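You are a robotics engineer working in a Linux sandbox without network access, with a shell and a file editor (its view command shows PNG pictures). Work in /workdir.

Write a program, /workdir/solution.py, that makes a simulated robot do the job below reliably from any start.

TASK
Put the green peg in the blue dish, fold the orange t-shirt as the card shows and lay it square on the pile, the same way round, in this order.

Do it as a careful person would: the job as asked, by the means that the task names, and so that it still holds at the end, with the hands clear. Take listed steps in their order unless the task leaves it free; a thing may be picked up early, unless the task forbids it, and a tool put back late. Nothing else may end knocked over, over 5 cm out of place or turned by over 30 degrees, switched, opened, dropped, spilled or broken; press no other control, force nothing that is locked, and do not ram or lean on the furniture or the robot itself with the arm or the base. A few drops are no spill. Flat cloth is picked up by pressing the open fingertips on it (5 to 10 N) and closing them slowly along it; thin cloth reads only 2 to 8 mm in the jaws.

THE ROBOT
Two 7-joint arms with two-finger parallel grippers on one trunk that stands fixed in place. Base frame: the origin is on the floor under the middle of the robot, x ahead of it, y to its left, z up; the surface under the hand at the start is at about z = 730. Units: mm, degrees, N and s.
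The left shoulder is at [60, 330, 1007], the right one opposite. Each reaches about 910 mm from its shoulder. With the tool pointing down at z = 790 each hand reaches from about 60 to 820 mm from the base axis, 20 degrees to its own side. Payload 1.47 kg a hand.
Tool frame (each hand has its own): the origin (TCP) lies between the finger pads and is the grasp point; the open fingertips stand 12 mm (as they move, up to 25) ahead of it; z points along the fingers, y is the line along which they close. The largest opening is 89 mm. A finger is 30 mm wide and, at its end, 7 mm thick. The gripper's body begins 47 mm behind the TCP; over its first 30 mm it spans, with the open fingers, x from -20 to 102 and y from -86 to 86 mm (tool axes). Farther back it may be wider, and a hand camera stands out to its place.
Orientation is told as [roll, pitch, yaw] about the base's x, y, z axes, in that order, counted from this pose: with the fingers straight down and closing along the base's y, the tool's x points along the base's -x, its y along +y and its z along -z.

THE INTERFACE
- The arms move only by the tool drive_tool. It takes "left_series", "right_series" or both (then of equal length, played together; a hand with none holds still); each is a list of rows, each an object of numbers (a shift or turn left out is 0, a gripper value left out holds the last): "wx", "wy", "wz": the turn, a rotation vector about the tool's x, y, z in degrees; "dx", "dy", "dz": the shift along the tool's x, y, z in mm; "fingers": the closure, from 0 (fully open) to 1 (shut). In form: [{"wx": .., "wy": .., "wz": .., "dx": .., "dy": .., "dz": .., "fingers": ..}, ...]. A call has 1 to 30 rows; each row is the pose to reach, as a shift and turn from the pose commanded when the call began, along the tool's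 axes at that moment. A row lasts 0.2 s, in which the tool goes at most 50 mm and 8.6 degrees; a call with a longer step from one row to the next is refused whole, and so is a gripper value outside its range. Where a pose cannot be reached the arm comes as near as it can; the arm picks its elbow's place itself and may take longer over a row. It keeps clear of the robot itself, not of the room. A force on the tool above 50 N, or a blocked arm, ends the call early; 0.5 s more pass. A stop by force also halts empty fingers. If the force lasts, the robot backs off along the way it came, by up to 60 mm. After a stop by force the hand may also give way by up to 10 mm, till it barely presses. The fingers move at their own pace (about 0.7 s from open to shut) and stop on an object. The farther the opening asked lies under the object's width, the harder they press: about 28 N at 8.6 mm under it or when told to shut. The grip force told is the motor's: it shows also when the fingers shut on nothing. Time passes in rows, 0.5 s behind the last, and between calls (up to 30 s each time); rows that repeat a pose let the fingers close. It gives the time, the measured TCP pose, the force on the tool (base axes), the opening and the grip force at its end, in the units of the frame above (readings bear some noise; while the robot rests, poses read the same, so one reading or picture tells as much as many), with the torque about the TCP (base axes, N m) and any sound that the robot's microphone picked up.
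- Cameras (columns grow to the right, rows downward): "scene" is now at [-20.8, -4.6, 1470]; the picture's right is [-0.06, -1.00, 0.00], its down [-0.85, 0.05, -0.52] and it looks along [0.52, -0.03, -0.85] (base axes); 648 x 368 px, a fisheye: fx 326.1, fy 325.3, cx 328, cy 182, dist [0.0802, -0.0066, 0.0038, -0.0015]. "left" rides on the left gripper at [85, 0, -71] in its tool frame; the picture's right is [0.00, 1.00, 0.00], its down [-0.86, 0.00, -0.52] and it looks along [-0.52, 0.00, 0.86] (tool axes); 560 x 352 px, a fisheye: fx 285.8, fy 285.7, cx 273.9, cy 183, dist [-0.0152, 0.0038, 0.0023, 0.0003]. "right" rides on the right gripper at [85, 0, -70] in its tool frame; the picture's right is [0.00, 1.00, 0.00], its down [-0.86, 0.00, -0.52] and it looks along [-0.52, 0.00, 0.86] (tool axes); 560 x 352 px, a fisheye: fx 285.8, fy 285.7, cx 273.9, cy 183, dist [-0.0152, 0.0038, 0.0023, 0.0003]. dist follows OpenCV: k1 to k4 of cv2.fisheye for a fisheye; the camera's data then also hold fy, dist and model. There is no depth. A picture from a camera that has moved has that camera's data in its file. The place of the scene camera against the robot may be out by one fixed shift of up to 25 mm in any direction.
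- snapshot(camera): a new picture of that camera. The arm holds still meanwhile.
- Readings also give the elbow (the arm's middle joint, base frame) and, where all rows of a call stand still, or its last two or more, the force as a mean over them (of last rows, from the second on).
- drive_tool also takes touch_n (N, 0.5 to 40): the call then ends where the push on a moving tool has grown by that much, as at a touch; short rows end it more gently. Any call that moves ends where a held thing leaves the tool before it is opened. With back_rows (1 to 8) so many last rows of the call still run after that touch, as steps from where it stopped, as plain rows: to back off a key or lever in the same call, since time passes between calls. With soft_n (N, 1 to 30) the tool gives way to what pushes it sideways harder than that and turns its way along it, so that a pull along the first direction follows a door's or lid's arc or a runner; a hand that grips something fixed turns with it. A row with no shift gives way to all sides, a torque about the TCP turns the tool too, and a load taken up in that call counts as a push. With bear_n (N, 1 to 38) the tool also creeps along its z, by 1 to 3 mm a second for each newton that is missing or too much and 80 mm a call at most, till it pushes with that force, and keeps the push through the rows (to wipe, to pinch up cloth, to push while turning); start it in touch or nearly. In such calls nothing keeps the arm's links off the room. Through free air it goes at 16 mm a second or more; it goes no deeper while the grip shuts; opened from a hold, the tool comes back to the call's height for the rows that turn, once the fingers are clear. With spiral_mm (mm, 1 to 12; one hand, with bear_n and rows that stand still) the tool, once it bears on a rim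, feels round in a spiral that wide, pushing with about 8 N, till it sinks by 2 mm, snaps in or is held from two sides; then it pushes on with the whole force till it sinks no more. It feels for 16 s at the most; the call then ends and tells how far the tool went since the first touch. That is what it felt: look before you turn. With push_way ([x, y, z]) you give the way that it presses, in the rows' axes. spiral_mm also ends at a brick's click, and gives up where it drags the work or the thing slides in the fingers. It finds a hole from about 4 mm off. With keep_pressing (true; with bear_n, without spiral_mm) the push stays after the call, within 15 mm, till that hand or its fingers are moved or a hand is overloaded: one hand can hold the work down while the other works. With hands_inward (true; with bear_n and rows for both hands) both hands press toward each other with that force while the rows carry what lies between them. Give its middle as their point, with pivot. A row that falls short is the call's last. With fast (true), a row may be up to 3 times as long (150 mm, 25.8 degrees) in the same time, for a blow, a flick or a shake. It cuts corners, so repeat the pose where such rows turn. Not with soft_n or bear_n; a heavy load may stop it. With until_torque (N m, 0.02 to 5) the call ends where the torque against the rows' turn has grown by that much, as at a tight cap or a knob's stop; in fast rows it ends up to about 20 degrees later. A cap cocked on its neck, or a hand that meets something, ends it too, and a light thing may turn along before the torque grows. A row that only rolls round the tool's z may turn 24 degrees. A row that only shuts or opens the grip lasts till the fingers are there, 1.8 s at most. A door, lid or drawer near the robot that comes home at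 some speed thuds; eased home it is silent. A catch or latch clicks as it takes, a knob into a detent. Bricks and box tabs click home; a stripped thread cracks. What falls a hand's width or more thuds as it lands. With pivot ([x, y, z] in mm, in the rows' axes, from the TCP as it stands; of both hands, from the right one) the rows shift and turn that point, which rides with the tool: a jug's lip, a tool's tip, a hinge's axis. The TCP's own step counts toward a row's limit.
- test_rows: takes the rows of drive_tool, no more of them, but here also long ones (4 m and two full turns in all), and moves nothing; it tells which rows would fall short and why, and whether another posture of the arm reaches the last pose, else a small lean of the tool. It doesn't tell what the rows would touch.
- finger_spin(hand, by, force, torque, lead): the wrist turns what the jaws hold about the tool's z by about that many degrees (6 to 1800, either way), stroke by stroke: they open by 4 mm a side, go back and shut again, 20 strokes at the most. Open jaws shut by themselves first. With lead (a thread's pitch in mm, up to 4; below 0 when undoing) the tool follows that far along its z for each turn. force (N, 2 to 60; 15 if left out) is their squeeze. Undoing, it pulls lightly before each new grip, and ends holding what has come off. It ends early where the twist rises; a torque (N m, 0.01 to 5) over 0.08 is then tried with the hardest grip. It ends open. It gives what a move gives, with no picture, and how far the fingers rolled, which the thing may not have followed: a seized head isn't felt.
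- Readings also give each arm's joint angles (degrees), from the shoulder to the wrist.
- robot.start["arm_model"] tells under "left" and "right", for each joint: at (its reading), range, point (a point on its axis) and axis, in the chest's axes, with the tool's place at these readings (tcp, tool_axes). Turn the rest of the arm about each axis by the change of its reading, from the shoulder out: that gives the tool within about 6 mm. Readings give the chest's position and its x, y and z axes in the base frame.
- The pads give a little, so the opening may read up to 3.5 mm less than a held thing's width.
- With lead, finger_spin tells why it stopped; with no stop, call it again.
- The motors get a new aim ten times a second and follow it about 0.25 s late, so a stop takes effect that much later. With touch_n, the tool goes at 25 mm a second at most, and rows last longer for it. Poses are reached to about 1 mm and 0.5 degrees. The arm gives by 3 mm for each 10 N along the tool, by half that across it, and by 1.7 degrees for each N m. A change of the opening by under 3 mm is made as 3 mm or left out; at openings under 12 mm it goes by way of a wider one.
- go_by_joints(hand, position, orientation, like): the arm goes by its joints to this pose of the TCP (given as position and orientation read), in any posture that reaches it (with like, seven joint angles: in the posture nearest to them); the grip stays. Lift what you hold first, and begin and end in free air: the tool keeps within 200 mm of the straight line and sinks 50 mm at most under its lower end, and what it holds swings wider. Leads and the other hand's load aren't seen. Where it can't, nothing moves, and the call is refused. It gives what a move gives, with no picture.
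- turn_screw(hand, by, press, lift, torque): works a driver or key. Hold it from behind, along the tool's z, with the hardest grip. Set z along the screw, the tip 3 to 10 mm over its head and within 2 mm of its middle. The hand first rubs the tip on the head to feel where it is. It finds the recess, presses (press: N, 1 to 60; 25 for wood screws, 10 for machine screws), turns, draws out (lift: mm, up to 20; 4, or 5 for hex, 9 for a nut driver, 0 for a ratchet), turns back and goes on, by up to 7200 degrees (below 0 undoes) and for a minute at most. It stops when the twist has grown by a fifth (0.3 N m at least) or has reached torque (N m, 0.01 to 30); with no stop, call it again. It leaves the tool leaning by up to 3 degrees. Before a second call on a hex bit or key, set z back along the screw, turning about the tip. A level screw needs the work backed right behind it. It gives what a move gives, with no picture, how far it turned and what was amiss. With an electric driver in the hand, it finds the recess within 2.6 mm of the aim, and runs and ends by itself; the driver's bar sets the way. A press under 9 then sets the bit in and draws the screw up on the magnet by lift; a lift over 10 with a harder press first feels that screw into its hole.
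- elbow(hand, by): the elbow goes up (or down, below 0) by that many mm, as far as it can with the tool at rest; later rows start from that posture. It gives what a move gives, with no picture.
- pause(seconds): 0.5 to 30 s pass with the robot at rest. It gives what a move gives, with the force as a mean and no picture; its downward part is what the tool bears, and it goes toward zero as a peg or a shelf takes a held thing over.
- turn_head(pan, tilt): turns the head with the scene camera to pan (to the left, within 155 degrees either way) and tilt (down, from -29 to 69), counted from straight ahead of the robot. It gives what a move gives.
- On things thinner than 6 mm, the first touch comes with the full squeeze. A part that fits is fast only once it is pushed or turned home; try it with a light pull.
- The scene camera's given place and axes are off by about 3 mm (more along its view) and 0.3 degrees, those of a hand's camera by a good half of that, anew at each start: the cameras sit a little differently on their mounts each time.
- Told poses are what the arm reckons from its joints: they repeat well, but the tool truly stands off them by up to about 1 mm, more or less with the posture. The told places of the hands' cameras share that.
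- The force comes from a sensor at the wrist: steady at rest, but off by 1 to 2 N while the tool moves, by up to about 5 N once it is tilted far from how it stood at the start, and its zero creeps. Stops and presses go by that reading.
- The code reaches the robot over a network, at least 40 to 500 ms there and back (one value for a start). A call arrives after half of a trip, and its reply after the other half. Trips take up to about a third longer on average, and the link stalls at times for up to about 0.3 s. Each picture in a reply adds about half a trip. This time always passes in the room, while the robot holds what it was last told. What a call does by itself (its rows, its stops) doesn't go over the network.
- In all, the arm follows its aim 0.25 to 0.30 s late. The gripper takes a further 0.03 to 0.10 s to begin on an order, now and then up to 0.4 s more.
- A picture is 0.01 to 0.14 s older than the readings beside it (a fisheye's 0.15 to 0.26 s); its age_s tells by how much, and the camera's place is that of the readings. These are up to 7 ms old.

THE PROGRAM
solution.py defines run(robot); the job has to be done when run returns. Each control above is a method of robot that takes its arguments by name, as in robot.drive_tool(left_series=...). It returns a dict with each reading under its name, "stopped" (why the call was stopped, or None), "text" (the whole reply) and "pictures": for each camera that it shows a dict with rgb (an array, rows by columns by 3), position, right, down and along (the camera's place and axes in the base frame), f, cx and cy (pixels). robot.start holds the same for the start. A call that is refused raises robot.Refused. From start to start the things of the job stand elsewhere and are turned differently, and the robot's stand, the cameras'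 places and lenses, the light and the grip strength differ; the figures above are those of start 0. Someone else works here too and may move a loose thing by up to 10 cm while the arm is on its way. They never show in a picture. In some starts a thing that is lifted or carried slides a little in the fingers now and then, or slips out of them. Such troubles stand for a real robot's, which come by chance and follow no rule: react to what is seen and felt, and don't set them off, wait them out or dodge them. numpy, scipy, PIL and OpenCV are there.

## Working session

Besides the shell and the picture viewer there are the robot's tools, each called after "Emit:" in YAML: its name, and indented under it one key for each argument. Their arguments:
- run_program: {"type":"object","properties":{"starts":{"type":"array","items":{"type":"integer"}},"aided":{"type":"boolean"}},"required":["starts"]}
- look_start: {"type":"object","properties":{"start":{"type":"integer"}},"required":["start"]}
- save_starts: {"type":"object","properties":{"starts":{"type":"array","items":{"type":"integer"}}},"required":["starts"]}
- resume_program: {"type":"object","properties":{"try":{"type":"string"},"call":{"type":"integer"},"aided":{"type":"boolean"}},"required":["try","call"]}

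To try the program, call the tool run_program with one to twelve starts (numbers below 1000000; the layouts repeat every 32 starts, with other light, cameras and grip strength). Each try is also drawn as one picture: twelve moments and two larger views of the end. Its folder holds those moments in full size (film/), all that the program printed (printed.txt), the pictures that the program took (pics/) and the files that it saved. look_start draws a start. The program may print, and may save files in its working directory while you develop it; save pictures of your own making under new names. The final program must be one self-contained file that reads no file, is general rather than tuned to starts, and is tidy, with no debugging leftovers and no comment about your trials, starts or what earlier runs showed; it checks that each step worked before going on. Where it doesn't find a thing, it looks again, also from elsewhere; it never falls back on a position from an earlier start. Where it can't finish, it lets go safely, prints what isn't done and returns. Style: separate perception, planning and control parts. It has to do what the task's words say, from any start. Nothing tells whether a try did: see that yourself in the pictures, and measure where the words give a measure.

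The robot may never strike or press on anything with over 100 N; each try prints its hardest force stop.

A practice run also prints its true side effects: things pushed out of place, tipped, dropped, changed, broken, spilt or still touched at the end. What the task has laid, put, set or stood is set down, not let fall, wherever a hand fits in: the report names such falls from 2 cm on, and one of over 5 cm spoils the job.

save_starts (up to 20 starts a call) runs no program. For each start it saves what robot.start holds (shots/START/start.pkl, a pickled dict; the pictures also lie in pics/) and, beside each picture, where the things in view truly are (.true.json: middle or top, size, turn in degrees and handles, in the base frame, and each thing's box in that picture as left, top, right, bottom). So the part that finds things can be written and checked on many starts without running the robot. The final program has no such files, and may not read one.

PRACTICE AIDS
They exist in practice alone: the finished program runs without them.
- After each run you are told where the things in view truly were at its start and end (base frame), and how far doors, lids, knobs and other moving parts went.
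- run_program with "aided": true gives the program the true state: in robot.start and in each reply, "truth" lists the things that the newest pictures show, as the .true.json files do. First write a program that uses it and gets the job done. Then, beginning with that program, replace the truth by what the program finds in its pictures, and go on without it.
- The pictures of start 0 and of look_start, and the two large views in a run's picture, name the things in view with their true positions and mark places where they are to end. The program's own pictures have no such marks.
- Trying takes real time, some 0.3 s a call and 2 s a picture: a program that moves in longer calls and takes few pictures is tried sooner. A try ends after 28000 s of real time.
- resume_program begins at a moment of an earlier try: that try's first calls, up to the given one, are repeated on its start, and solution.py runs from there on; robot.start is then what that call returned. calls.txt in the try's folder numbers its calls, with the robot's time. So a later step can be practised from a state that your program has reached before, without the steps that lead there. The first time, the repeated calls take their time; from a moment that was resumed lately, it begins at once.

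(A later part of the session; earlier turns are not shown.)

View /workdir/dev/m2.png

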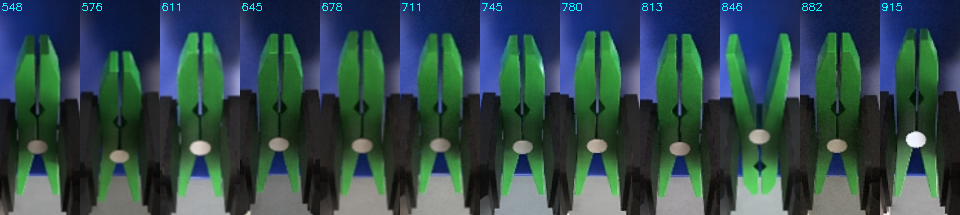

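Emit:
run_program:
  starts: [20,21,22,23,24,25,26,27,28,29,30,31]

```text
start 20: the program ran to its end; ended at 417 s after 218 calls; force stops 0; side effects: none; picture: runs/031_start20/film.png
truly, at the start (base frame, mm): green peg middle [379.0, 48.0, 738.0], turned 17.0 degrees; kid dish top [677.0, 175.0, 735.0], turned -90.0 degrees; orange t-shirt middle [486.0, -165.0, 732.0], its own corners (two of the hem, then the upper outer ends) [[254.0, -332.0, 732.0], [255.0, 1.0, 732.0], [601.0, 87.0, 733.0], [601.0, -418.0, 733.0]], the middle of its top edge [689.0, -165.0, 732.0], 100% lying open; folded t-shirt middle [402.0, 227.0, 761.0], turned -102.0 degrees; folded t-shirt middle [398.0, 216.0, 740.0], turned -105.0 degrees; folding card middle [800.0, -209.0, 845.0], turned -90.0 degrees; teal mailer right inner wall middle [356.0, 377.0, 731.0], turned to -0.0 degrees (shut 90.0, open 0.0); blue dish middle [677.0, 175.0, 744.0], turned -90.0 degrees; teal mailer right wall top middle [356.0, 409.0, 731.0], turned to -0.0 degrees (shut 90.0, open 0.0); teal mailer right outer wall middle [356.0, 442.0, 731.0], turned to -0.0 degrees (shut 90.0, open 0.0); teal mailer right back ear middle [436.0, 452.0, 731.0], turned to 0.0 degrees (shut 90.0, open 0.0); teal mailer right lid wing middle [517.0, 461.0, 731.0], turned to 0.0 degrees (shut 90.0, open 0.0); teal mailer right front ear middle [277.0, 453.0, 731.0], turned to -0.0 degrees (shut 90.0, open 0.0); felt pen middle [761.0, 321.0, 737.0], turned 86.0 degrees
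truly, at the end (base frame, mm): green peg middle [679.0, 178.0, 743.0], turned 90.0 degrees; kid dish top [677.0, 175.0, 735.0], turned -90.0 degrees; orange t-shirt middle [394.0, 228.0, 783.0], its own corners (two of the hem, then the upper outer ends) [[506.0, 257.0, 781.0], [489.0, 165.0, 777.0], [441.0, 271.0, 786.0], [416.0, 176.0, 783.0]], the middle of its top edge [506.0, 207.0, 774.0], 27% lying open; teal mailer right inner wall middle [356.0, 377.0, 731.0], turned to -0.0 degrees (shut 90.0, open 0.0); teal mailer right back ear middle [436.0, 452.0, 731.0], turned to 0.0 degrees (shut 90.0, open 0.0); teal mailer right wall top middle [356.0, 409.0, 731.0], turned to -0.0 degrees (shut 90.0, open 0.0); folded t-shirt middle [402.0, 227.0, 761.0], turned -102.0 degrees; teal mailer right outer wall middle [356.0, 442.0, 731.0], turned to -0.0 degrees (shut 90.0, open 0.0); teal mailer right lid wing middle [517.0, 461.0, 731.0], turned to 0.0 degrees (shut 90.0, open 0.0); folded t-shirt middle [398.0, 216.0, 740.0], turned -105.0 degrees; teal mailer right front ear middle [277.0, 453.0, 731.0], turned to -0.0 degrees (shut 90.0, open 0.0); teal mailer back wall middle [437.0, 555.0, 731.0], turned to -0.0 degrees (shut 90.0, open 0.0); teal mailer middle [356.0, 555.0, 731.0], turned -90.0 degrees; teal mailer lid middle [517.0, 555.0, 731.0], turned to -0.0 degrees (shut 90.0, open 0.0); teal mailer front wall middle [275.0, 555.0, 731.0], turned to 0.0 degrees (shut 90.0, open 0.0); teal mailer tuck flap middle [592.0, 555.0, 731.0], turned to -0.0 degrees (shut 90.0, open 0.0)
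truly, parts that move: teal mailer right inner wall turns from 90 (shut) to 0 (open) degrees: -0 at the start, -0 to -0 on the way, -0 at the end; teal mailer right wall top turns from 90 (shut) to 0 (open) degrees: -0 at the start, -0 to -0 on the way, -0 at the end; teal mailer right outer wall turns from 90 (shut) to 0 (open) degrees: -0 at the start, -0 to -0 on the way, -0 at the end; teal mailer right back ear turns from 90 (shut) to 0 (open) degrees: 0 at the start, 0 to 0 on the way, 0 at the end; teal mailer right lid wing turns from 90 (shut) to 0 (open) degrees: 0 at the start, 0 to 0 on the way, 0 at the end; teal mailer right front ear turns from 90 (shut) to 0 (open) degrees: -0 at the start, -0 to -0 on the way, -0 at the end; teal mailer back wall turns from 90 (shut) to 0 (open) degrees: -0 at the start, -0 to -0 on the way, -0 at the end; teal mailer lid turns from 90 (shut) to 0 (open) degrees: -0 at the start, -0 to -0 on the way, -0 at the end
Done: the peg is in the dish and the folded shirt lies on the pile.

start 21: the program ran to its end; ended at 429 s after 218 calls; force stops 0; side effects: none; picture: runs/031_start21/film.png
truly, at the start (base frame, mm): green peg middle [271.0, 120.0, 738.0], turned 13.0 degrees; kid dish top [677.0, 225.0, 735.0], turned -90.0 degrees; orange t-shirt middle [486.0, -115.0, 732.0], its own corners (two of the hem, then the upper outer ends) [[254.0, -282.0, 732.0], [255.0, 51.0, 732.0], [601.0, 137.0, 733.0], [601.0, -368.0, 733.0]], the middle of its top edge [689.0, -115.0, 732.0], 100% lying open; folding card middle [804.0, -216.0, 845.0], turned -89.0 degrees; folded t-shirt middle [361.0, 293.0, 761.0], turned -89.0 degrees; folded t-shirt middle [360.0, 284.0, 740.0], turned -92.0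 degrees; blue dish middle [677.0, 225.0, 744.0], turned -90.0 degrees; teal mailer right inner wall middle [356.0, 427.0, 731.0], turned to -0.0 degrees (shut 90.0, open 0.0); teal mailer right wall top middle [356.0, 459.0, 731.0], turned to -0.0 degrees (shut 90.0, open 0.0)
truly, at the end (base frame, mm): green peg middle [677.0, 224.0, 743.0], turned 90.0 degrees; kid dish top [677.0, 225.0, 735.0], turned -90.0 degrees; orange t-shirt middle [348.0, 291.0, 783.0], its own corners (two of the hem, then the upper outer ends) [[454.0, 344.0, 776.0], [452.0, 256.0, 780.0], [387.0, 335.0, 784.0], [369.0, 244.0, 781.0]], the middle of its top edge [464.0, 294.0, 775.0], 27% lying open; folded t-shirt middle [361.0, 293.0, 761.0], turned -89.0 degrees; teal mailer right inner wall middle [356.0, 427.0, 731.0], turned to -0.0 degrees (shut 90.0, open 0.0); folded t-shirt middle [360.0, 284.0, 740.0], turned -92.0 degrees; teal mailer right wall top middle [356.0, 459.0, 731.0], turned to -0.0 degrees (shut 90.0, open 0.0); teal mailer right back ear middle [436.0, 502.0, 731.0], turned to 0.0 degrees (shut 90.0, open 0.0); teal mailer right outer wall middle [356.0, 492.0, 731.0], turned to -0.0 degrees (shut 90.0, open 0.0); teal mailer right lid wing middle [517.0, 511.0, 731.0], turned to 0.0 degrees (shut 90.0, open 0.0); teal mailer right front ear middle [277.0, 503.0, 731.0], turned to -0.0 degrees (shut 90.0, open 0.0); teal mailer back wall middle [437.0, 605.0, 731.0], turned to -0.0 degrees (shut 90.0, open 0.0); teal mailer middle [356.0, 605.0, 731.0], turned -90.0 degrees; teal mailer lid middle [517.0, 605.0, 731.0], turned to -0.0 degrees (shut 90.0, open 0.0); teal mailer front wall middle [275.0, 605.0, 731.0], turned to 0.0 degrees (shut 90.0, open 0.0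); teal mailer tuck flap middle [592.0, 605.0, 731.0], turned to -0.0 degrees (shut 90.0, open 0.0)
truly, parts that move: teal mailer right inner wall turns from 90 (shut) to 0 (open) degrees: -0 at the start, -0 to -0 on the way, -0 at the end; teal mailer right wall top turns from 90 (shut) to 0 (open) degrees: -0 at the start, -0 to -0 on the way, -0 at the end; teal mailer right outer wall turns from 90 (shut) to 0 (open) degrees: -0 at the start, -0 to -0 on the way, -0 at the end; teal mailer right front ear turns from 90 (shut) to 0 (open) degrees: -0 at the start, -0 to -0 on the way, -0 at the end; teal mailer right back ear turns from 90 (shut) to 0 (open) degrees: 0 at the start, 0 to 0 on the way, 0 at the end; teal mailer right lid wing turns from 90 (shut) to 0 (open) degrees: 0 at the start, 0 to 0 on the way, 0 at the end; teal mailer front wall turns from 90 (shut) to 0 (open) degrees: 0 at the start, 0 to 0 on the way, 0 at the end; teal mailer back wall turns from 90 (shut) to 0 (open) degrees: -0 at the start, -0 to -0 on the way, -0 at the end
Done: the peg is in the dish and the folded shirt lies on the pile.

start 22: the program ran to its end; ended at 381 s after 206 calls; force stops 0; side effects: none; picture: runs/031_start22/film.png
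truly, at the start (base frame, mm): green peg middle [408.0, -71.0, 738.0], turned 8.0 degrees; kid dish top [677.0, 75.0, 735.0], turned -90.0 degrees; orange t-shirt middle [486.0, -265.0, 732.0], its own corners (two of the hem, then the upper outer ends) [[255.0, -432.0, 732.0], [255.0, -99.0, 732.0], [601.0, -13.0, 733.0], [601.0, -517.0, 733.0]], the middle of its top edge [689.0, -265.0, 732.0], 100% lying open; folded t-shirt middle [372.0, 128.0, 761.0], turned -94.0 degrees; folded t-shirt middle [370.0, 116.0, 740.0], turned -97.0 degrees; teal mailer right inner wall middle [356.0, 277.0, 731.0], turned to -0.0 degrees (shut 90.0, open 0.0); teal mailer right wall top middle [356.0, 309.0, 731.0], turned to -0.0 degrees (shut 90.0, open 0.0); teal mailer right outer wall middle [356.0, 342.0, 731.0], turned to -0.0 degrees (shut 90.0, open 0.0); folding card middle [814.0, -243.0, 845.0], turned -90.0 degrees; teal mailer right back ear middle [436.0, 353.0, 731.0], turned to 0.0 degrees (shut 90.0, open 0.0); blue dish middle [677.0, 75.0, 744.0], turned -90.0 degrees; teal mailer right front ear middle [276.0, 353.0, 731.0], turned to -0.0 degrees (shut 90.0, open 0.0)
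truly, at the end (base frame, mm): green peg middle [677.0, 80.0, 743.0], turned 90.0 degrees; kid dish top [677.0, 75.0, 735.0], turned -90.0 degrees; orange t-shirt middle [363.0, 128.0, 783.0], its own corners (two of the hem, then the upper outer ends) [[465.0, 159.0, 783.0], [467.0, 79.0, 779.0], [402.0, 181.0, 785.0], [390.0, 78.0, 781.0]], the middle of its top edge [475.0, 116.0, 775.0], 26% lying open; teal mailer right back ear middle [436.0, 353.0, 731.0], turned to 0.0 degrees (shut 90.0, open 0.0); teal mailer back wall middle [437.0, 455.0, 731.0], turned to -0.0 degrees (shut 90.0, open 0.0); teal mailer right outer wall middle [356.0, 342.0, 731.0], turned to -0.0 degrees (shut 90.0, open 0.0); teal mailer right lid wing middle [517.0, 362.0, 731.0], turned to 0.0 degrees (shut 90.0, open 0.0); teal mailer right wall top middle [356.0, 309.0, 731.0], turned to -0.0 degrees (shut 90.0, open 0.0); teal mailer middle [356.0, 455.0, 731.0], turned -90.0 degrees; teal mailer lid middle [516.0, 455.0, 731.0], turned to -0.0 degrees (shut 90.0, open 0.0); teal mailer right inner wall middle [356.0, 277.0, 731.0], turned to -0.0 degrees (shut 90.0, open 0.0); teal mailer right front ear middle [276.0, 353.0, 731.0], turned to -0.0 degrees (shut 90.0, open 0.0); teal mailer front wall middle [275.0, 455.0, 731.0], turned to 0.0 degrees (shut 90.0, open 0.0); teal mailer tuck flap middle [592.0, 455.0, 731.0], turned to -0.0 degrees (shut 90.0, open 0.0); teal mailer left back ear middle [436.0, 557.0, 731.0], turned to 0.0 degrees (shut 90.0, open 0.0); teal mailer left lid wing middle [517.0, 548.0, 731.0], turned to 0.0 degrees (shut 90.0, open 0.0)
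truly, parts that move: teal mailer right inner wall turns from 90 (shut) to 0 (open) degrees: -0 at the start, -0 to -0 on the way, -0 at the end; teal mailer right wall top turns from 90 (shut) to 0 (open) degrees: -0 at the start, -0 to -0 on the way, -0 at the end; teal mailer right outer wall turns from 90 (shut) to 0 (open) degrees: -0 at the start, -0 to -0 on the way, -0 at the end; teal mailer right back ear turns from 90 (shut) to 0 (open) degrees: 0 at the start, 0 to 0 on the way, 0 at the end; teal mailer right front ear turns from 90 (shut) to 0 (open) degrees: -0 at the start, -0 to -0 on the way, -0 at the end; teal mailer right lid wing turns from 90 (shut) to 0 (open) degrees: 0 at the start, 0 to 0 on the way, 0 at the end; teal mailer back wall turns from 90 (shut) to 0 (open) degrees: -0 at the start, -0 to -0 on the way, -0 at the end; teal mailer front wall turns from 90 (shut) to 0 (open) degrees: 0 at the start, 0 to 0 on the way, 0 at the end
Done: the peg is in the dish and the folded shirt lies on the pile.

start 23: the program ran to its end; ended at 453 s after 216 calls; force stops 0; side effects: none; picture: runs/031_start23/film.png
truly, at the start (base frame, mm): green peg middle [344.0, -5.0, 738.0], turned -21.0 degrees; kid dish top [727.0, 125.0, 735.0], turned -90.0 degrees; orange t-shirt middle [536.0, -215.0, 732.0], its own corners (two of the hem, then the upper outer ends) [[304.0, -382.0, 732.0], [305.0, -49.0, 732.0], [651.0, 37.0, 733.0], [651.0, -468.0, 733.0]], the middle of its top edge [739.0, -215.0, 732.0], 100% lying open; folded t-shirt middle [490.0, 173.0, 761.0], turned -109.0 degrees; folded t-shirt middle [485.0, 167.0, 740.0], turned -111.0 degrees; teal mailer right inner wall middle [406.0, 327.0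, 731.0], turned to -0.0 degrees (shut 90.0, open 0.0); blue dish middle [727.0, 125.0, 744.0], turned -90.0 degrees; teal mailer right wall top middle [406.0, 359.0, 731.0], turned to -0.0 degrees (shut 90.0, open 0.0); teal mailer right outer wall middle [406.0, 392.0, 731.0], turned to -0.0 degrees (shut 90.0, open 0.0); teal mailer right back ear middle [486.0, 402.0, 731.0], turned to 0.0 degrees (shut 90.0, open 0.0); teal mailer right front ear middle [327.0, 403.0, 731.0], turned to -0.0 degrees (shut 90.0, open 0.0); teal mailer right lid wing middle [567.0, 411.0, 731.0], turned to 0.0 degrees (shut 90.0, open 0.0)
truly, at the end (base frame, mm): green peg middle [728.0, 125.0, 743.0], turned 90.0 degrees; kid dish top [727.0, 125.0, 735.0], turned -90.0 degrees; orange t-shirt middle [478.0, 174.0, 783.0], its own corners (two of the hem, then the upper outer ends) [[605.0, 189.0, 779.0], [575.0, 120.0, 781.0], [522.0, 221.0, 786.0], [466.0, 102.0, 780.0]], the middle of its top edge [585.0, 142.0, 780.0], 26% lying open; teal mailer right outer wall middle [406.0, 392.0, 731.0], turned to -0.0 degrees (shut 90.0, open 0.0); teal mailer right wall top middle [406.0, 359.0, 731.0], turned to -0.0 degrees (shut 90.0, open 0.0); teal mailer right inner wall middle [406.0, 327.0, 731.0], turned to -0.0 degrees (shut 90.0, open 0.0); teal mailer right back ear middle [486.0, 402.0, 731.0], turned to 0.0 degrees (shut 90.0, open 0.0); teal mailer right front ear middle [327.0, 403.0, 731.0], turned to -0.0 degrees (shut 90.0, open 0.0); teal mailer middle [406.0, 505.0, 731.0], turned -90.0 degrees; teal mailer back wall middle [487.0, 505.0, 731.0], turned to -0.0 degrees (shut 90.0, open 0.0); teal mailer right lid wing middle [567.0, 411.0, 731.0], turned to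 0.0 degrees (shut 90.0, open 0.0); teal mailer front wall middle [325.0, 505.0, 731.0], turned to 0.0 degrees (shut 90.0, open 0.0); folded t-shirt middle [490.0, 173.0, 761.0], turned -109.0 degrees; teal mailer lid middle [567.0, 505.0, 731.0], turned to -0.0 degrees (shut 90.0, open 0.0); folded t-shirt middle [485.0, 167.0, 740.0], turned -111.0 degrees; teal mailer left back ear middle [486.0, 607.0, 731.0], turned to 0.0 degrees (shut 90.0, open 0.0)
truly, parts that move: teal mailer right inner wall turns from 90 (shut) to 0 (open) degrees: -0 at the start, -0 to -0 on the way, -0 at the end; teal mailer right wall top turns from 90 (shut) to 0 (open) degrees: -0 at the start, -0 to -0 on the way, -0 at the end; teal mailer right outer wall turns from 90 (shut) to 0 (open) degrees: -0 at the start, -0 to -0 on the way, -0 at the end; teal mailer right back ear turns from 90 (shut) to 0 (open) degrees: 0 at the start, 0 to 0 on the way, 0 at the end; teal mailer right front ear turns from 90 (shut) to 0 (open) degrees: -0 at the start, -0 to -0 on the way, -0 at the end; teal mailer right lid wing turns from 90 (shut) to 0 (open) degrees: 0 at the start, 0 to 0 on the way, 0 at the end; teal mailer back wall turns from 90 (shut) to 0 (open) degrees: -0 at the start, -0 to -0 on the way, -0 at the end; teal mailer lid turns from 90 (shut) to 0 (open) degrees: -0 at the start, -0 to -0 on the way, -0 at the end
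Done: the peg is in the dish and the folded shirt lies on the pile.

start 24: the program ran to its end; ended at 425 s after 209 calls; force stops 0; side effects: none; picture: runs/031_start24/film.png
truly, at the start (base frame, mm): green peg middle [312.0, 97.0, 738.0], turned 14.0 degrees; kid dish top [677.0, 225.0, 735.0], turned -90.0 degrees; orange t-shirt middle [486.0, -115.0, 732.0], its own corners (two of the hem, then the upper outer ends) [[254.0, -282.0, 732.0], [255.0, 51.0, 732.0], [601.0, 137.0, 733.0], [601.0, -368.0, 733.0]], the middle of its top edge [689.0, -115.0, 732.0], 100% lying open; folded t-shirt middle [427.0, 254.0, 761.0], turned -83.0 degrees; folded t-shirt middle [429.0, 250.0, 740.0], turned -86.0 degrees; blue dish middle [677.0, 225.0, 744.0], turned -90.0 degrees; teal mailer right inner wall middle [356.0, 427.0, 731.0], turned to -0.0 degrees (shut 90.0, open 0.0); folding card middle [809.0, -116.0, 845.0], turned -88.0 degrees; teal mailer right wall top middle [356.0, 459.0, 731.0], turned to -0.0 degrees (shut 90.0, open 0.0); teal mailer right back ear middle [436.0, 502.0, 731.0], turned to 0.0 degrees (shut 90.0, open 0.0); teal mailer right lid wing middle [517.0, 511.0, 731.0], turned to 0.0 degrees (shut 90.0, open 0.0); teal mailer right outer wall middle [356.0, 492.0, 731.0], turned to -0.0 degrees (shut 90.0, open 0.0); felt pen middle [761.0, 371.0, 737.0], turned 86.0 degrees; teal mailer right front ear middle [277.0, 503.0, 731.0], turned to -0.0 degrees (shut 90.0, open 0.0); teal mailer back wall middle [437.0, 605.0, 731.0], turned to -0.0 degrees (shut 90.0, open 0.0); teal mailer lid middle [517.0, 605.0, 731.0], turned to -0.0 degrees (shut 90.0, open 0.0)
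truly, at the end (base frame, mm): green peg middle [678.0, 225.0, 743.0], turned 89.0 degrees; kid dish top [677.0, 225.0, 735.0], turned -90.0 degrees; orange t-shirt middle [414.0, 250.0, 783.0], its own corners (two of the hem, then the upper outer ends) [[515.0, 309.0, 780.0], [524.0, 226.0, 779.0], [433.0, 316.0, 785.0], [446.0, 200.0, 781.0]], the middle of its top edge [527.0, 262.0, 777.0], 27% lying open; folded t-shirt middle [427.0, 254.0, 761.0], turned -83.0 degrees; teal mailer right inner wall middle [356.0, 427.0, 731.0], turned to -0.0 degrees (shut 90.0, open 0.0); teal mailer right wall top middle [356.0, 459.0, 731.0], turned to -0.0 degrees (shut 90.0, open 0.0); folded t-shirt middle [429.0, 250.0, 740.0], turned -86.0 degrees; teal mailer right back ear middle [436.0, 502.0, 731.0], turned to 0.0 degrees (shut 90.0, open 0.0); teal mailer right outer wall middle [356.0, 492.0, 731.0], turned to -0.0 degrees (shut 90.0, open 0.0); teal mailer right lid wing middle [517.0, 511.0, 731.0], turned to 0.0 degrees (shut 90.0, open 0.0); teal mailer right front ear middle [277.0, 503.0, 731.0], turned to -0.0 degrees (shut 90.0, open 0.0); teal mailer back wall middle [437.0, 605.0, 731.0], turned to -0.0 degrees (shut 90.0, open 0.0); teal mailer middle [356.0, 605.0, 731.0], turned -90.0 degrees; teal mailer lid middle [517.0, 605.0, 731.0], turned to -0.0 degrees (shut 90.0, open 0.0); teal mailer front wall middle [275.0, 605.0, 731.0], turned to 0.0 degrees (shut 90.0, open 0.0); teal mailer tuck flap middle [592.0, 605.0, 731.0], turned to -0.0 degrees (shut 90.0, open 0.0)
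truly, parts that move: teal mailer right inner wall turns from 90 (shut) to 0 (open) degrees: -0 at the start, -0 to -0 on the way, -0 at the end; teal mailer right wall top turns from 90 (shut) to 0 (open) degrees: -0 at the start, -0 to -0 on the way, -0 at the end; teal mailer right back ear turns from 90 (shut) to 0 (open) degrees: 0 at the start, 0 to 0 on the way, 0 at the end; teal mailer right lid wing turns from 90 (shut) to 0 (open) degrees: 0 at the start, 0 to 0 on the way, 0 at the end; teal mailer right outer wall turns from 90 (shut) to 0 (open) degrees: -0 at the start, -0 to -0 on the way, -0 at the end; teal mailer right front ear turns from 90 (shut) to 0 (open) degrees: -0 at the start, -0 to -0 on the way, -0 at the end; teal mailer back wall turns from 90 (shut) to 0 (open) degrees: -0 at the start, -0 to -0 on the way, -0 at the end; teal mailer lid turns from 90 (shut) to 0 (open) degrees: -0 at the start, -0 to -0 on the way, -0 at the end
Done: the peg is in the dish and the folded shirt lies on the pile.

start 25: the program ran to its end; ended at 449 s after 206 calls; force stops 0; side effects: none; picture: runs/031_start25/film.png
truly, at the start (base frame, mm): green peg middle [318.0, -1.0, 738.0], turned 36.0 degrees; kid dish top [727.0, 125.0, 735.0], turned -90.0 degrees; orange t-shirt middle [536.0, -215.0, 732.0], its own corners (two of the hem, then the upper outer ends) [[304.0, -382.0, 732.0], [305.0, -49.0, 732.0], [651.0, 37.0, 733.0], [651.0, -468.0, 733.0]], the middle of its top edge [739.0, -215.0, 732.0], 100% lying open; folded t-shirt middle [511.0, 215.0, 761.0], turned -73.0 degrees; folded t-shirt middle [514.0, 212.0, 740.0], turned -76.0 degrees; teal mailer right inner wall middle [406.0, 327.0, 731.0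], turned to -0.0 degrees (shut 90.0, open 0.0); teal mailer right wall top middle [406.0, 359.0, 731.0], turned to -0.0 degrees (shut 90.0, open 0.0); blue dish middle [727.0, 125.0, 744.0], turned -90.0 degrees; teal mailer right back ear middle [486.0, 402.0, 731.0], turned to 0.0 degrees (shut 90.0, open 0.0); folding card middle [853.0, -293.0, 845.0], turned -88.0 degrees; teal mailer right lid wing middle [567.0, 411.0, 731.0], turned to 0.0 degrees (shut 90.0, open 0.0); teal mailer right outer wall middle [406.0, 392.0, 731.0], turned to -0.0 degrees (shut 90.0, open 0.0); teal mailer right front ear middle [327.0, 403.0, 731.0], turned to -0.0 degrees (shut 90.0, open 0.0); felt pen middle [811.0, 271.0, 737.0], turned 86.0 degrees; teal mailer back wall middle [487.0, 505.0, 731.0], turned to -0.0 degrees (shut 90.0, open 0.0); teal mailer lid middle [567.0, 505.0, 731.0], turned to -0.0 degrees (shut 90.0, open 0.0)
truly, at the end (base frame, mm): green peg middle [728.0, 125.0, 743.0], turned 89.0 degrees; kid dish top [727.0, 125.0, 735.0], turned -90.0 degrees; orange t-shirt middle [502.0, 213.0, 783.0], its own corners (two of the hem, then the upper outer ends) [[589.0, 286.0, 779.0], [623.0, 207.0, 779.0], [523.0, 279.0, 786.0], [535.0, 171.0, 783.0]], the middle of its top edge [607.0, 250.0, 778.0], 26% lying open; teal mailer right outer wall middle [406.0, 392.0, 731.0], turned to -0.0 degrees (shut 90.0, open 0.0); teal mailer right wall top middle [406.0, 359.0, 731.0], turned to -0.0 degrees (shut 90.0, open 0.0); teal mailer right inner wall middle [406.0, 327.0, 731.0], turned to -0.0 degrees (shut 90.0, open 0.0); teal mailer right back ear middle [486.0, 402.0, 731.0], turned to 0.0 degrees (shut 90.0, open 0.0); teal mailer right front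 ear middle [327.0, 403.0, 731.0], turned to -0.0 degrees (shut 90.0, open 0.0); teal mailer middle [406.0, 505.0, 731.0], turned -90.0 degrees; folded t-shirt middle [511.0, 215.0, 761.0], turned -73.0 degrees; teal mailer back wall middle [487.0, 505.0, 731.0], turned to -0.0 degrees (shut 90.0, open 0.0); teal mailer right lid wing middle [567.0, 411.0, 731.0], turned to 0.0 degrees (shut 90.0, open 0.0); teal mailer front wall middle [325.0, 505.0, 731.0], turned to 0.0 degrees (shut 90.0, open 0.0); folded t-shirt middle [514.0, 212.0, 740.0], turned -76.0 degrees; teal mailer lid middle [567.0, 505.0, 731.0], turned to -0.0 degrees (shut 90.0, open 0.0); teal mailer left back ear middle [486.0, 607.0, 731.0], turned to 0.0 degrees (shut 90.0, open 0.0)
truly, parts that move: teal mailer right inner wall turns from 90 (shut) to 0 (open) degrees: -0 at the start, -0 to -0 on the way, -0 at the end; teal mailer right wall top turns from 90 (shut) to 0 (open) degrees: -0 at the start, -0 to -0 on the way, -0 at the end; teal mailer right back ear turns from 90 (shut) to 0 (open) degrees: 0 at the start, 0 to 0 on the way, 0 at the end; teal mailer right lid wing turns from 90 (shut) to 0 (open) degrees: 0 at the start, 0 to 0 on the way, 0 at the end; teal mailer right outer wall turns from 90 (shut) to 0 (open) degrees: -0 at the start, -0 to -0 on the way, -0 at the end; teal mailer right front ear turns from 90 (shut) to 0 (open) degrees: -0 at the start, -0 to -0 on the way, -0 at the end; teal mailer back wall turns from 90 (shut) to 0 (open) degrees: -0 at the start, -0 to -0 on the way, -0 at the end; teal mailer lid turns from 90 (shut) to 0 (open) degrees: -0 at the start, -0 to -0 on the way, -0 at the end
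Done: the peg is in the dish and the folded shirt lies on the pile.

start 26: the program ran to its end; ended at 379 s after 206 calls; force stops 0; side effects: none; picture: runs/031_start26/film.png
truly, at the start (base frame, mm): green peg middle [330.0, -27.0, 738.0], turned 5.0 degrees; kid dish top [677.0, 75.0, 735.0], turned -90.0 degrees; orange t-shirt middle [486.0, -265.0, 732.0], its own corners (two of the hem, then the upper outer ends) [[254.0, -432.0, 732.0], [255.0, -99.0, 732.0], [601.0, -13.0, 733.0], [601.0, -518.0, 733.0]], the middle of its top edge [689.0, -265.0, 732.0], 100% lying open; folded t-shirt middle [381.0, 136.0, 761.0], turned -95.0 degrees; folded t-shirt middle [379.0, 122.0, 740.0], turned -98.0 degrees; teal mailer right inner wall middle [356.0, 277.0, 731.0], turned to -0.0 degrees (shut 90.0, open 0.0); blue dish middle [677.0, 75.0, 744.0], turned -90.0 degrees; teal mailer right wall top middle [356.0, 309.0, 731.0], turned to -0.0 degrees (shut 90.0, open 0.0); teal mailer right back ear middle [436.0, 352.0, 731.0], turned to 0.0 degrees (shut 90.0, open 0.0); teal mailer right outer wall middle [356.0, 342.0, 731.0], turned to -0.0 degrees (shut 90.0, open 0.0); teal mailer right lid wing middle [517.0, 361.0, 731.0], turned to 0.0 degrees (shut 90.0, open 0.0); teal mailer right front ear middle [276.0, 353.0, 731.0], turned to -0.0 degrees (shut 90.0, open 0.0); felt pen middle [761.0, 221.0, 737.0], turned 86.0 degrees; teal mailer back wall middle [437.0, 455.0, 731.0], turned to -0.0 degrees (shut 90.0, open 0.0); folding card middle [808.0, -262.0, 845.0], turned -88.0 degrees; teal mailer lid middle [517.0, 455.0, 731.0], turned to -0.0 degrees (shut 90.0, open 0.0)
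truly, at the end (base frame, mm): green peg middle [677.0, 79.0, 743.0], turned 90.0 degrees; kid dish top [677.0, 75.0, 735.0], turned -90.0 degrees; orange t-shirt middle [367.0, 134.0, 784.0], its own corners (two of the hem, then the upper outer ends) [[478.0, 173.0, 778.0], [467.0, 87.0, 777.0], [411.0, 181.0, 785.0], [387.0, 73.0, 782.0]], the middle of its top edge [480.0, 118.0, 773.0], 27% lying open; teal mailer right back ear middle [436.0, 352.0, 731.0], turned to 0.0 degrees (shut 90.0, open 0.0); teal mailer back wall middle [437.0, 455.0, 731.0], turned to -0.0 degrees (shut 90.0, open 0.0); teal mailer right outer wall middle [356.0, 342.0, 731.0], turned to -0.0 degrees (shut 90.0, open 0.0); teal mailer right lid wing middle [517.0, 361.0, 731.0], turned to 0.0 degrees (shut 90.0, open 0.0); teal mailer right wall top middle [356.0, 309.0, 731.0], turned to -0.0 degrees (shut 90.0, open 0.0); teal mailer middle [356.0, 455.0, 731.0], turned -90.0 degrees; teal mailer lid middle [517.0, 455.0, 731.0], turned to -0.0 degrees (shut 90.0, open 0.0); teal mailer right inner wall middle [356.0, 277.0, 731.0], turned to -0.0 degrees (shut 90.0, open 0.0); teal mailer right front ear middle [276.0, 353.0, 731.0], turned to -0.0 degrees (shut 90.0, open 0.0); teal mailer front wall middle [275.0, 455.0, 731.0], turned to 0.0 degrees (shut 90.0, open 0.0); teal mailer left back ear middle [436.0, 557.0, 731.0], turned to 0.0 degrees (shut 90.0, open 0.0); teal mailer tuck flap middle [592.0, 455.0, 731.0], turned to -0.0 degrees (shut 90.0, open 0.0); teal mailer left lid wing middle [517.0, 548.0, 731.0], turned to 0.0 degrees (shut 90.0, open 0.0)
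truly, parts that move: teal mailer right inner wall turns from 90 (shut) to 0 (open) degrees: -0 at the start, -0 to -0 on the way, -0 at the end; teal mailer right wall top turns from 90 (shut) to 0 (open) degrees: -0 at the start, -0 to -0 on the way, -0 at the end; teal mailer right back ear turns from 90 (shut) to 0 (open) degrees: 0 at the start, 0 to 0 on the way, 0 at the end; teal mailer right outer wall turns from 90 (shut) to 0 (open) degrees: -0 at the start, -0 to -0 on the way, -0 at the end; teal mailer right lid wing turns from 90 (shut) to 0 (open) degrees: 0 at the start, 0 to 0 on the way, 0 at the end; teal mailer right front ear turns from 90 (shut) to 0 (open) degrees: -0 at the start, -0 to -0 on the way, -0 at the end; teal mailer back wall turns from 90 (shut) to 0 (open) degrees: -0 at the start, -0 to -0 on the way, -0 at the end; teal mailer lid turns from 90 (shut) to 0 (open) degrees: -0 at the start, -0 to -0 on the way, -0 at the end
Done: the peg is in the dish and the folded shirt lies on the pile.

start 27: the program ran to its end; ended at 446 s after 209 calls; force stops 0; side effects: none; picture: runs/031_start27/film.png
truly, at the start (base frame, mm): green peg middle [331.0, 82.0, 738.0], turned 20.0 degrees; kid dish top [677.0, 225.0, 735.0], turned -90.0 degrees; orange t-shirt middle [486.0, -115.0, 732.0], its own corners (two of the hem, then the upper outer ends) [[254.0, -282.0, 732.0], [255.0, 51.0, 732.0], [601.0, 137.0, 733.0], [601.0, -368.0, 733.0]], the middle of its top edge [689.0, -115.0, 732.0], 100% lying open; folded t-shirt middle [384.0, 268.0, 761.0], turned -96.0 degrees; folded t-shirt middle [382.0, 255.0, 740.0], turned -99.0 degrees; blue dish middle [677.0, 225.0, 744.0], turned -90.0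 degrees; teal mailer right inner wall middle [356.0, 427.0, 731.0], turned to -0.0 degrees (shut 90.0, open 0.0); teal mailer right wall top middle [356.0, 459.0, 731.0], turned to -0.0 degrees (shut 90.0, open 0.0); teal mailer right back ear middle [436.0, 502.0, 731.0], turned to 0.0 degrees (shut 90.0, open 0.0); teal mailer right lid wing middle [517.0, 511.0, 731.0], turned to 0.0 degrees (shut 90.0, open 0.0); teal mailer right outer wall middle [356.0, 492.0, 731.0], turned to -0.0 degrees (shut 90.0, open 0.0); felt pen middle [761.0, 371.0, 737.0], turned 86.0 degrees; teal mailer right front ear middle [277.0, 503.0, 731.0], turned to -0.0 degrees (shut 90.0, open 0.0); folding card middle [803.0, -210.0, 845.0], turned -92.0 degrees; felt pen cap middle [817.0, 367.0, 737.0], turned 86.0 degrees; teal mailer lid middle [517.0, 605.0, 731.0], turned to -0.0 degrees (shut 90.0, open 0.0)
truly, at the end (base frame, mm): green peg middle [677.0, 227.0, 743.0], turned 90.0 degrees; kid dish top [677.0, 225.0, 735.0], turned -90.0 degrees; orange t-shirt middle [372.0, 264.0, 782.0], its own corners (two of the hem, then the upper outer ends) [[483.0, 307.0, 778.0], [476.0, 234.0, 780.0], [410.0, 315.0, 785.0], [386.0, 205.0, 781.0]], the middle of its top edge [484.0, 251.0, 780.0], 27% lying open; folded t-shirt middle [384.0, 268.0, 761.0], turned -96.0 degrees; teal mailer right inner wall middle [356.0, 427.0, 731.0], turned to -0.0 degrees (shut 90.0, open 0.0); folded t-shirt middle [382.0, 255.0, 740.0], turned -99.0 degrees; teal mailer right wall top middle [356.0, 459.0, 731.0], turned to -0.0 degrees (shut 90.0, open 0.0); teal mailer right back ear middle [436.0, 502.0, 731.0], turned to 0.0 degrees (shut 90.0, open 0.0); teal mailer right outer wall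 middle [356.0, 492.0, 731.0], turned to -0.0 degrees (shut 90.0, open 0.0); teal mailer right lid wing middle [517.0, 511.0, 731.0], turned to 0.0 degrees (shut 90.0, open 0.0); teal mailer right front ear middle [277.0, 503.0, 731.0], turned to -0.0 degrees (shut 90.0, open 0.0); teal mailer back wall middle [437.0, 605.0, 731.0], turned to -0.0 degrees (shut 90.0, open 0.0); teal mailer middle [356.0, 605.0, 731.0], turned -90.0 degrees; teal mailer lid middle [517.0, 605.0, 731.0], turned to -0.0 degrees (shut 90.0, open 0.0); teal mailer front wall middle [275.0, 605.0, 731.0], turned to 0.0 degrees (shut 90.0, open 0.0); teal mailer tuck flap middle [592.0, 605.0, 731.0], turned to -0.0 degrees (shut 90.0, open 0.0)
truly, parts that move: teal mailer right inner wall turns from 90 (shut) to 0 (open) degrees: -0 at the start, -0 to -0 on the way, -0 at the end; teal mailer right wall top turns from 90 (shut) to 0 (open) degrees: -0 at the start, -0 to -0 on the way, -0 at the end; teal mailer right back ear turns from 90 (shut) to 0 (open) degrees: 0 at the start, 0 to 0 on the way, 0 at the end; teal mailer right lid wing turns from 90 (shut) to 0 (open) degrees: 0 at the start, 0 to 0 on the way, 0 at the end; teal mailer right outer wall turns from 90 (shut) to 0 (open) degrees: -0 at the start, -0 to -0 on the way, -0 at the end; teal mailer right front ear turns from 90 (shut) to 0 (open) degrees: -0 at the start, -0 to -0 on the way, -0 at the end; teal mailer lid turns from 90 (shut) to 0 (open) degrees: -0 at the start, -0 to -0 on the way, -0 at the end; teal mailer back wall turns from 90 (shut) to 0 (open) degrees: -0 at the start, -0 to -0 on the way, -0 at the end
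Done: the peg is in the dish and the folded shirt lies on the pile.

start 28: the program ran to its end; ended at 412 s after 206 calls; force stops 0; side effects: none; picture: runs/031_start28/film.png
truly, at the start (base frame, mm): green peg middle [285.0, -25.0, 738.0], turned 11.0 degrees; kid dish top [677.0, 125.0, 735.0], turned -90.0 degrees; orange t-shirt middle [486.0, -215.0, 732.0], its own corners (two of the hem, then the upper outer ends) [[254.0, -382.0, 732.0], [255.0, -49.0, 732.0], [601.0, 37.0, 733.0], [601.0, -468.0, 733.0]], the middle of its top edge [689.0, -215.0, 732.0], 100% lying open; folded t-shirt middle [439.0, 196.0, 761.0], turned -94.0 degrees; folded t-shirt middle [438.0, 184.0, 740.0], turned -96.0 degrees; blue dish middle [677.0, 125.0, 744.0], turned -90.0 degrees; teal mailer right inner wall middle [356.0, 327.0, 731.0], turned to -0.0 degrees (shut 90.0, open 0.0); teal mailer right wall top middle [356.0, 359.0, 731.0], turned to -0.0 degrees (shut 90.0, open 0.0); teal mailer right back ear middle [436.0, 402.0, 731.0], turned to 0.0 degrees (shut 90.0, open 0.0); teal mailer right outer wall middle [356.0, 392.0, 731.0], turned to -0.0 degrees (shut 90.0, open 0.0); teal mailer right lid wing middle [517.0, 411.0, 731.0], turned to 0.0 degrees (shut 90.0, open 0.0); teal mailer right front ear middle [277.0, 403.0, 731.0], turned to -0.0 degrees (shut 90.0, open 0.0); felt pen middle [761.0, 271.0, 737.0], turned 86.0 degrees
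truly, at the end (base frame, mm): green peg middle [678.0, 128.0, 743.0], turned 90.0 degrees; kid dish top [677.0, 125.0, 735.0], turned -90.0 degrees; orange t-shirt middle [431.0, 199.0, 783.0], its own corners (two of the hem, then the upper outer ends) [[538.0, 229.0, 780.0], [530.0, 161.0, 780.0], [466.0, 249.0, 785.0], [452.0, 150.0, 780.0]], the middle of its top edge [544.0, 199.0, 777.0], 27% lying open; teal mailer right back ear middle [436.0, 402.0, 731.0], turned to 0.0 degrees (shut 90.0, open 0.0); teal mailer right outer wall middle [356.0, 392.0, 731.0], turned to -0.0 degrees (shut 90.0, open 0.0); teal mailer right wall top middle [356.0, 359.0, 731.0], turned to -0.0 degrees (shut 90.0, open 0.0); teal mailer right inner wall middle [356.0, 327.0, 731.0], turned to -0.0 degrees (shut 90.0, open 0.0); teal mailer right lid wing middle [517.0, 411.0, 731.0], turned to 0.0 degrees (shut 90.0, open 0.0); teal mailer back wall middle [437.0, 505.0, 731.0], turned to -0.0 degrees (shut 90.0, open 0.0); folded t-shirt middle [439.0, 196.0, 761.0], turned -94.0 degrees; teal mailer middle [356.0, 505.0, 731.0], turned -90.0 degrees; teal mailer lid middle [517.0, 505.0, 731.0], turned to -0.0 degrees (shut 90.0, open 0.0); teal mailer right front ear middle [277.0, 403.0, 731.0], turned to -0.0 degrees (shut 90.0, open 0.0); folded t-shirt middle [438.0, 184.0, 740.0], turned -96.0 degrees; teal mailer front wall middle [275.0, 505.0, 731.0], turned to 0.0 degrees (shut 90.0, open 0.0); teal mailer tuck flap middle [592.0, 505.0, 731.0], turned to -0.0 degrees (shut 90.0, open 0.0)
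truly, parts that move: teal mailer right inner wall turns from 90 (shut) to 0 (open) degrees: -0 at the start, -0 to -0 on the way, -0 at the end; teal mailer right wall top turns from 90 (shut) to 0 (open) degrees: -0 at the start, -0 to -0 on the way, -0 at the end; teal mailer right back ear turns from 90 (shut) to 0 (open) degrees: 0 at the start, 0 to 0 on the way, 0 at the end; teal mailer right outer wall turns from 90 (shut) to 0 (open) degrees: -0 at the start, -0 to -0 on the way, -0 at the end; teal mailer right lid wing turns from 90 (shut) to 0 (open) degrees: 0 at the start, 0 to 0 on the way, 0 at the end; teal mailer right front ear turns from 90 (shut) to 0 (open) degrees: -0 at the start, -0 to -0 on the way, -0 at the end; teal mailer back wall turns from 90 (shut) to 0 (open) degrees: -0 at the start, -0 to -0 on the way, -0 at the end; teal mailer lid turns from 90 (shut) to 0 (open) degrees: -0 at the start, -0 to -0 on the way, -0 at the end
Done: the peg is in the dish and the folded shirt lies on the pile.

start 29: the program ran to its end; ended at 419 s after 218 calls; force stops 0; side effects: none; picture: runs/031_start29/film.png
truly, at the start (base frame, mm): green peg middle [421.0, 108.0, 738.0], turned 4.0 degrees; kid dish top [727.0, 225.0, 735.0], turned -90.0 degrees; orange t-shirt middle [536.0, -115.0, 732.0], its own corners (two of the hem, then the upper outer ends) [[304.0, -282.0, 732.0], [305.0, 51.0, 732.0], [651.0, 137.0, 733.0], [651.0, -368.0, 733.0]], the middle of its top edge [739.0, -115.0, 732.0], 100% lying open; folded t-shirt middle [489.0, 257.0, 761.0], turned -85.0 degrees; folded t-shirt middle [491.0, 252.0, 740.0], turned -88.0 degrees; blue dish middle [727.0, 225.0, 744.0], turned -90.0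 degrees; teal mailer right inner wall middle [406.0, 427.0, 731.0], turned to -0.0 degrees (shut 90.0, open 0.0); teal mailer right wall top middle [406.0, 459.0, 731.0], turned to -0.0 degrees (shut 90.0, open 0.0); teal mailer right back ear middle [486.0, 502.0, 731.0], turned to 0.0 degrees (shut 90.0, open 0.0); teal mailer right outer wall middle [406.0, 492.0, 731.0], turned to -0.0 degrees (shut 90.0, open 0.0); teal mailer right lid wing middle [567.0, 511.0, 731.0], turned to 0.0 degrees (shut 90.0, open 0.0); teal mailer right front ear middle [327.0, 503.0, 731.0], turned to -0.0 degrees (shut 90.0, open 0.0); felt pen middle [811.0, 371.0, 737.0], turned 86.0 degrees
truly, at the end (base frame, mm): green peg middle [726.0, 224.0, 743.0], turned 90.0 degrees; kid dish top [727.0, 225.0, 735.0], turned -90.0 degrees; orange t-shirt middle [477.0, 254.0, 783.0], its own corners (two of the hem, then the upper outer ends) [[578.0, 314.0, 778.0], [586.0, 230.0, 780.0], [505.0, 320.0, 786.0], [501.0, 207.0, 780.0]], the middle of its top edge [590.0, 265.0, 775.0], 27% lying open; folded t-shirt middle [489.0, 257.0, 761.0], turned -85.0 degrees; teal mailer right inner wall middle [406.0, 427.0, 731.0], turned to -0.0 degrees (shut 90.0, open 0.0); teal mailer right wall top middle [406.0, 459.0, 731.0], turned to -0.0 degrees (shut 90.0, open 0.0); teal mailer right outer wall middle [406.0, 492.0, 731.0], turned to -0.0 degrees (shut 90.0, open 0.0); folded t-shirt middle [491.0, 252.0, 740.0], turned -88.0 degrees; teal mailer right back ear middle [486.0, 502.0, 731.0], turned to 0.0 degrees (shut 90.0, open 0.0); teal mailer right front ear middle [327.0, 503.0, 731.0], turned to -0.0 degrees (shut 90.0, open 0.0); teal mailer right lid wing middle [567.0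, 511.0, 731.0], turned to 0.0 degrees (shut 90.0, open 0.0); teal mailer middle [406.0, 605.0, 731.0], turned -90.0 degrees; teal mailer back wall middle [487.0, 605.0, 731.0], turned to -0.0 degrees (shut 90.0, open 0.0); teal mailer front wall middle [325.0, 605.0, 731.0], turned to 0.0 degrees (shut 90.0, open 0.0); teal mailer lid middle [567.0, 605.0, 731.0], turned to -0.0 degrees (shut 90.0, open 0.0); teal mailer tuck flap middle [642.0, 605.0, 731.0], turned to -0.0 degrees (shut 90.0, open 0.0)
truly, parts that move: teal mailer right inner wall turns from 90 (shut) to 0 (open) degrees: -0 at the start, -0 to -0 on the way, -0 at the end; teal mailer right wall top turns from 90 (shut) to 0 (open) degrees: -0 at the start, -0 to -0 on the way, -0 at the end; teal mailer right back ear turns from 90 (shut) to 0 (open) degrees: 0 at the start, 0 to 0 on the way, 0 at the end; teal mailer right outer wall turns from 90 (shut) to 0 (open) degrees: -0 at the start, -0 to -0 on the way, -0 at the end; teal mailer right lid wing turns from 90 (shut) to 0 (open) degrees: 0 at the start, 0 to 0 on the way, 0 at the end; teal mailer right front ear turns from 90 (shut) to 0 (open) degrees: -0 at the start, -0 to -0 on the way, -0 at the end; teal mailer back wall turns from 90 (shut) to 0 (open) degrees: -0 at the start, -0 to -0 on the way, -0 at the end; teal mailer lid turns from 90 (shut) to 0 (open) degrees: -0 at the start, -0 to -0 on the way, -0 at the end
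Done: the peg is in the dish and the folded shirt lies on the pile.

start 30: the program ran to its end; ended at 409 s after 215 calls; force stops 0; side effects: none; picture: runs/031_start30/film.png
truly, at the start (base frame, mm): green peg middle [405.0, -51.0, 738.0], turned 2.0 degrees; kid dish top [677.0, 75.0, 735.0], turned -90.0 degrees; orange t-shirt middle [486.0, -265.0, 732.0], its own corners (two of the hem, then the upper outer ends) [[254.0, -432.0, 732.0], [255.0, -99.0, 732.0], [601.0, -13.0, 733.0], [601.0, -518.0, 733.0]], the middle of its top edge [689.0, -265.0, 732.0], 100% lying open; folded t-shirt middle [400.0, 148.0, 761.0], turned -73.0 degrees; folded t-shirt middle [402.0, 145.0, 740.0], turned -75.0 degrees; blue dish middle [677.0, 75.0, 744.0], turned -90.0 degrees; teal mailer right inner wall middle [356.0, 277.0, 731.0], turned to -0.0 degrees (shut 90.0, open 0.0); teal mailer right wall top middle [356.0, 309.0, 731.0], turned to -0.0 degrees (shut 90.0, open 0.0); teal mailer right back ear middle [436.0, 352.0, 731.0], turned to 0.0 degrees (shut 90.0, open 0.0); teal mailer right outer wall middle [356.0, 342.0, 731.0], turned to -0.0 degrees (shut 90.0, open 0.0); teal mailer right lid wing middle [517.0, 361.0, 731.0], turned to 0.0 degrees (shut 90.0, open 0.0); felt pen middle [761.0, 221.0, 737.0], turned 86.0 degrees; teal mailer right front ear middle [276.0, 353.0, 731.0], turned to -0.0 degrees (shut 90.0, open 0.0)
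truly, at the end (base frame, mm): green peg middle [678.0, 75.0, 743.0], turned 89.0 degrees; kid dish top [677.0, 75.0, 735.0], turned -90.0 degrees; orange t-shirt middle [390.0, 146.0, 783.0], its own corners (two of the hem, then the upper outer ends) [[470.0, 235.0, 778.0], [501.0, 131.0, 778.0], [409.0, 211.0, 786.0], [442.0, 108.0, 781.0]], the middle of its top edge [500.0, 183.0, 773.0], 28% lying open; teal mailer right back ear middle [436.0, 352.0, 731.0], turned to 0.0 degrees (shut 90.0, open 0.0); teal mailer back wall middle [437.0, 455.0, 731.0], turned to -0.0 degrees (shut 90.0, open 0.0); teal mailer right outer wall middle [356.0, 342.0, 731.0], turned to -0.0 degrees (shut 90.0, open 0.0); teal mailer right lid wing middle [517.0, 361.0, 731.0], turned to 0.0 degrees (shut 90.0, open 0.0); teal mailer right wall top middle [356.0, 309.0, 731.0], turned to -0.0 degrees (shut 90.0, open 0.0); teal mailer middle [356.0, 455.0, 731.0], turned -90.0 degrees; teal mailer lid middle [517.0, 455.0, 731.0], turned to -0.0 degrees (shut 90.0, open 0.0); teal mailer right inner wall middle [356.0, 277.0, 731.0], turned to -0.0 degrees (shut 90.0, open 0.0); teal mailer right front ear middle [276.0, 353.0, 731.0], turned to -0.0 degrees (shut 90.0, open 0.0); teal mailer front wall middle [275.0, 455.0, 731.0], turned to 0.0 degrees (shut 90.0, open 0.0); teal mailer left back ear middle [436.0, 557.0, 731.0], turned to 0.0 degrees (shut 90.0, open 0.0); teal mailer tuck flap middle [592.0, 455.0, 731.0], turned to -0.0 degrees (shut 90.0, open 0.0); teal mailer left lid wing middle [517.0, 548.0, 731.0], turned to 0.0 degrees (shut 90.0, open 0.0)
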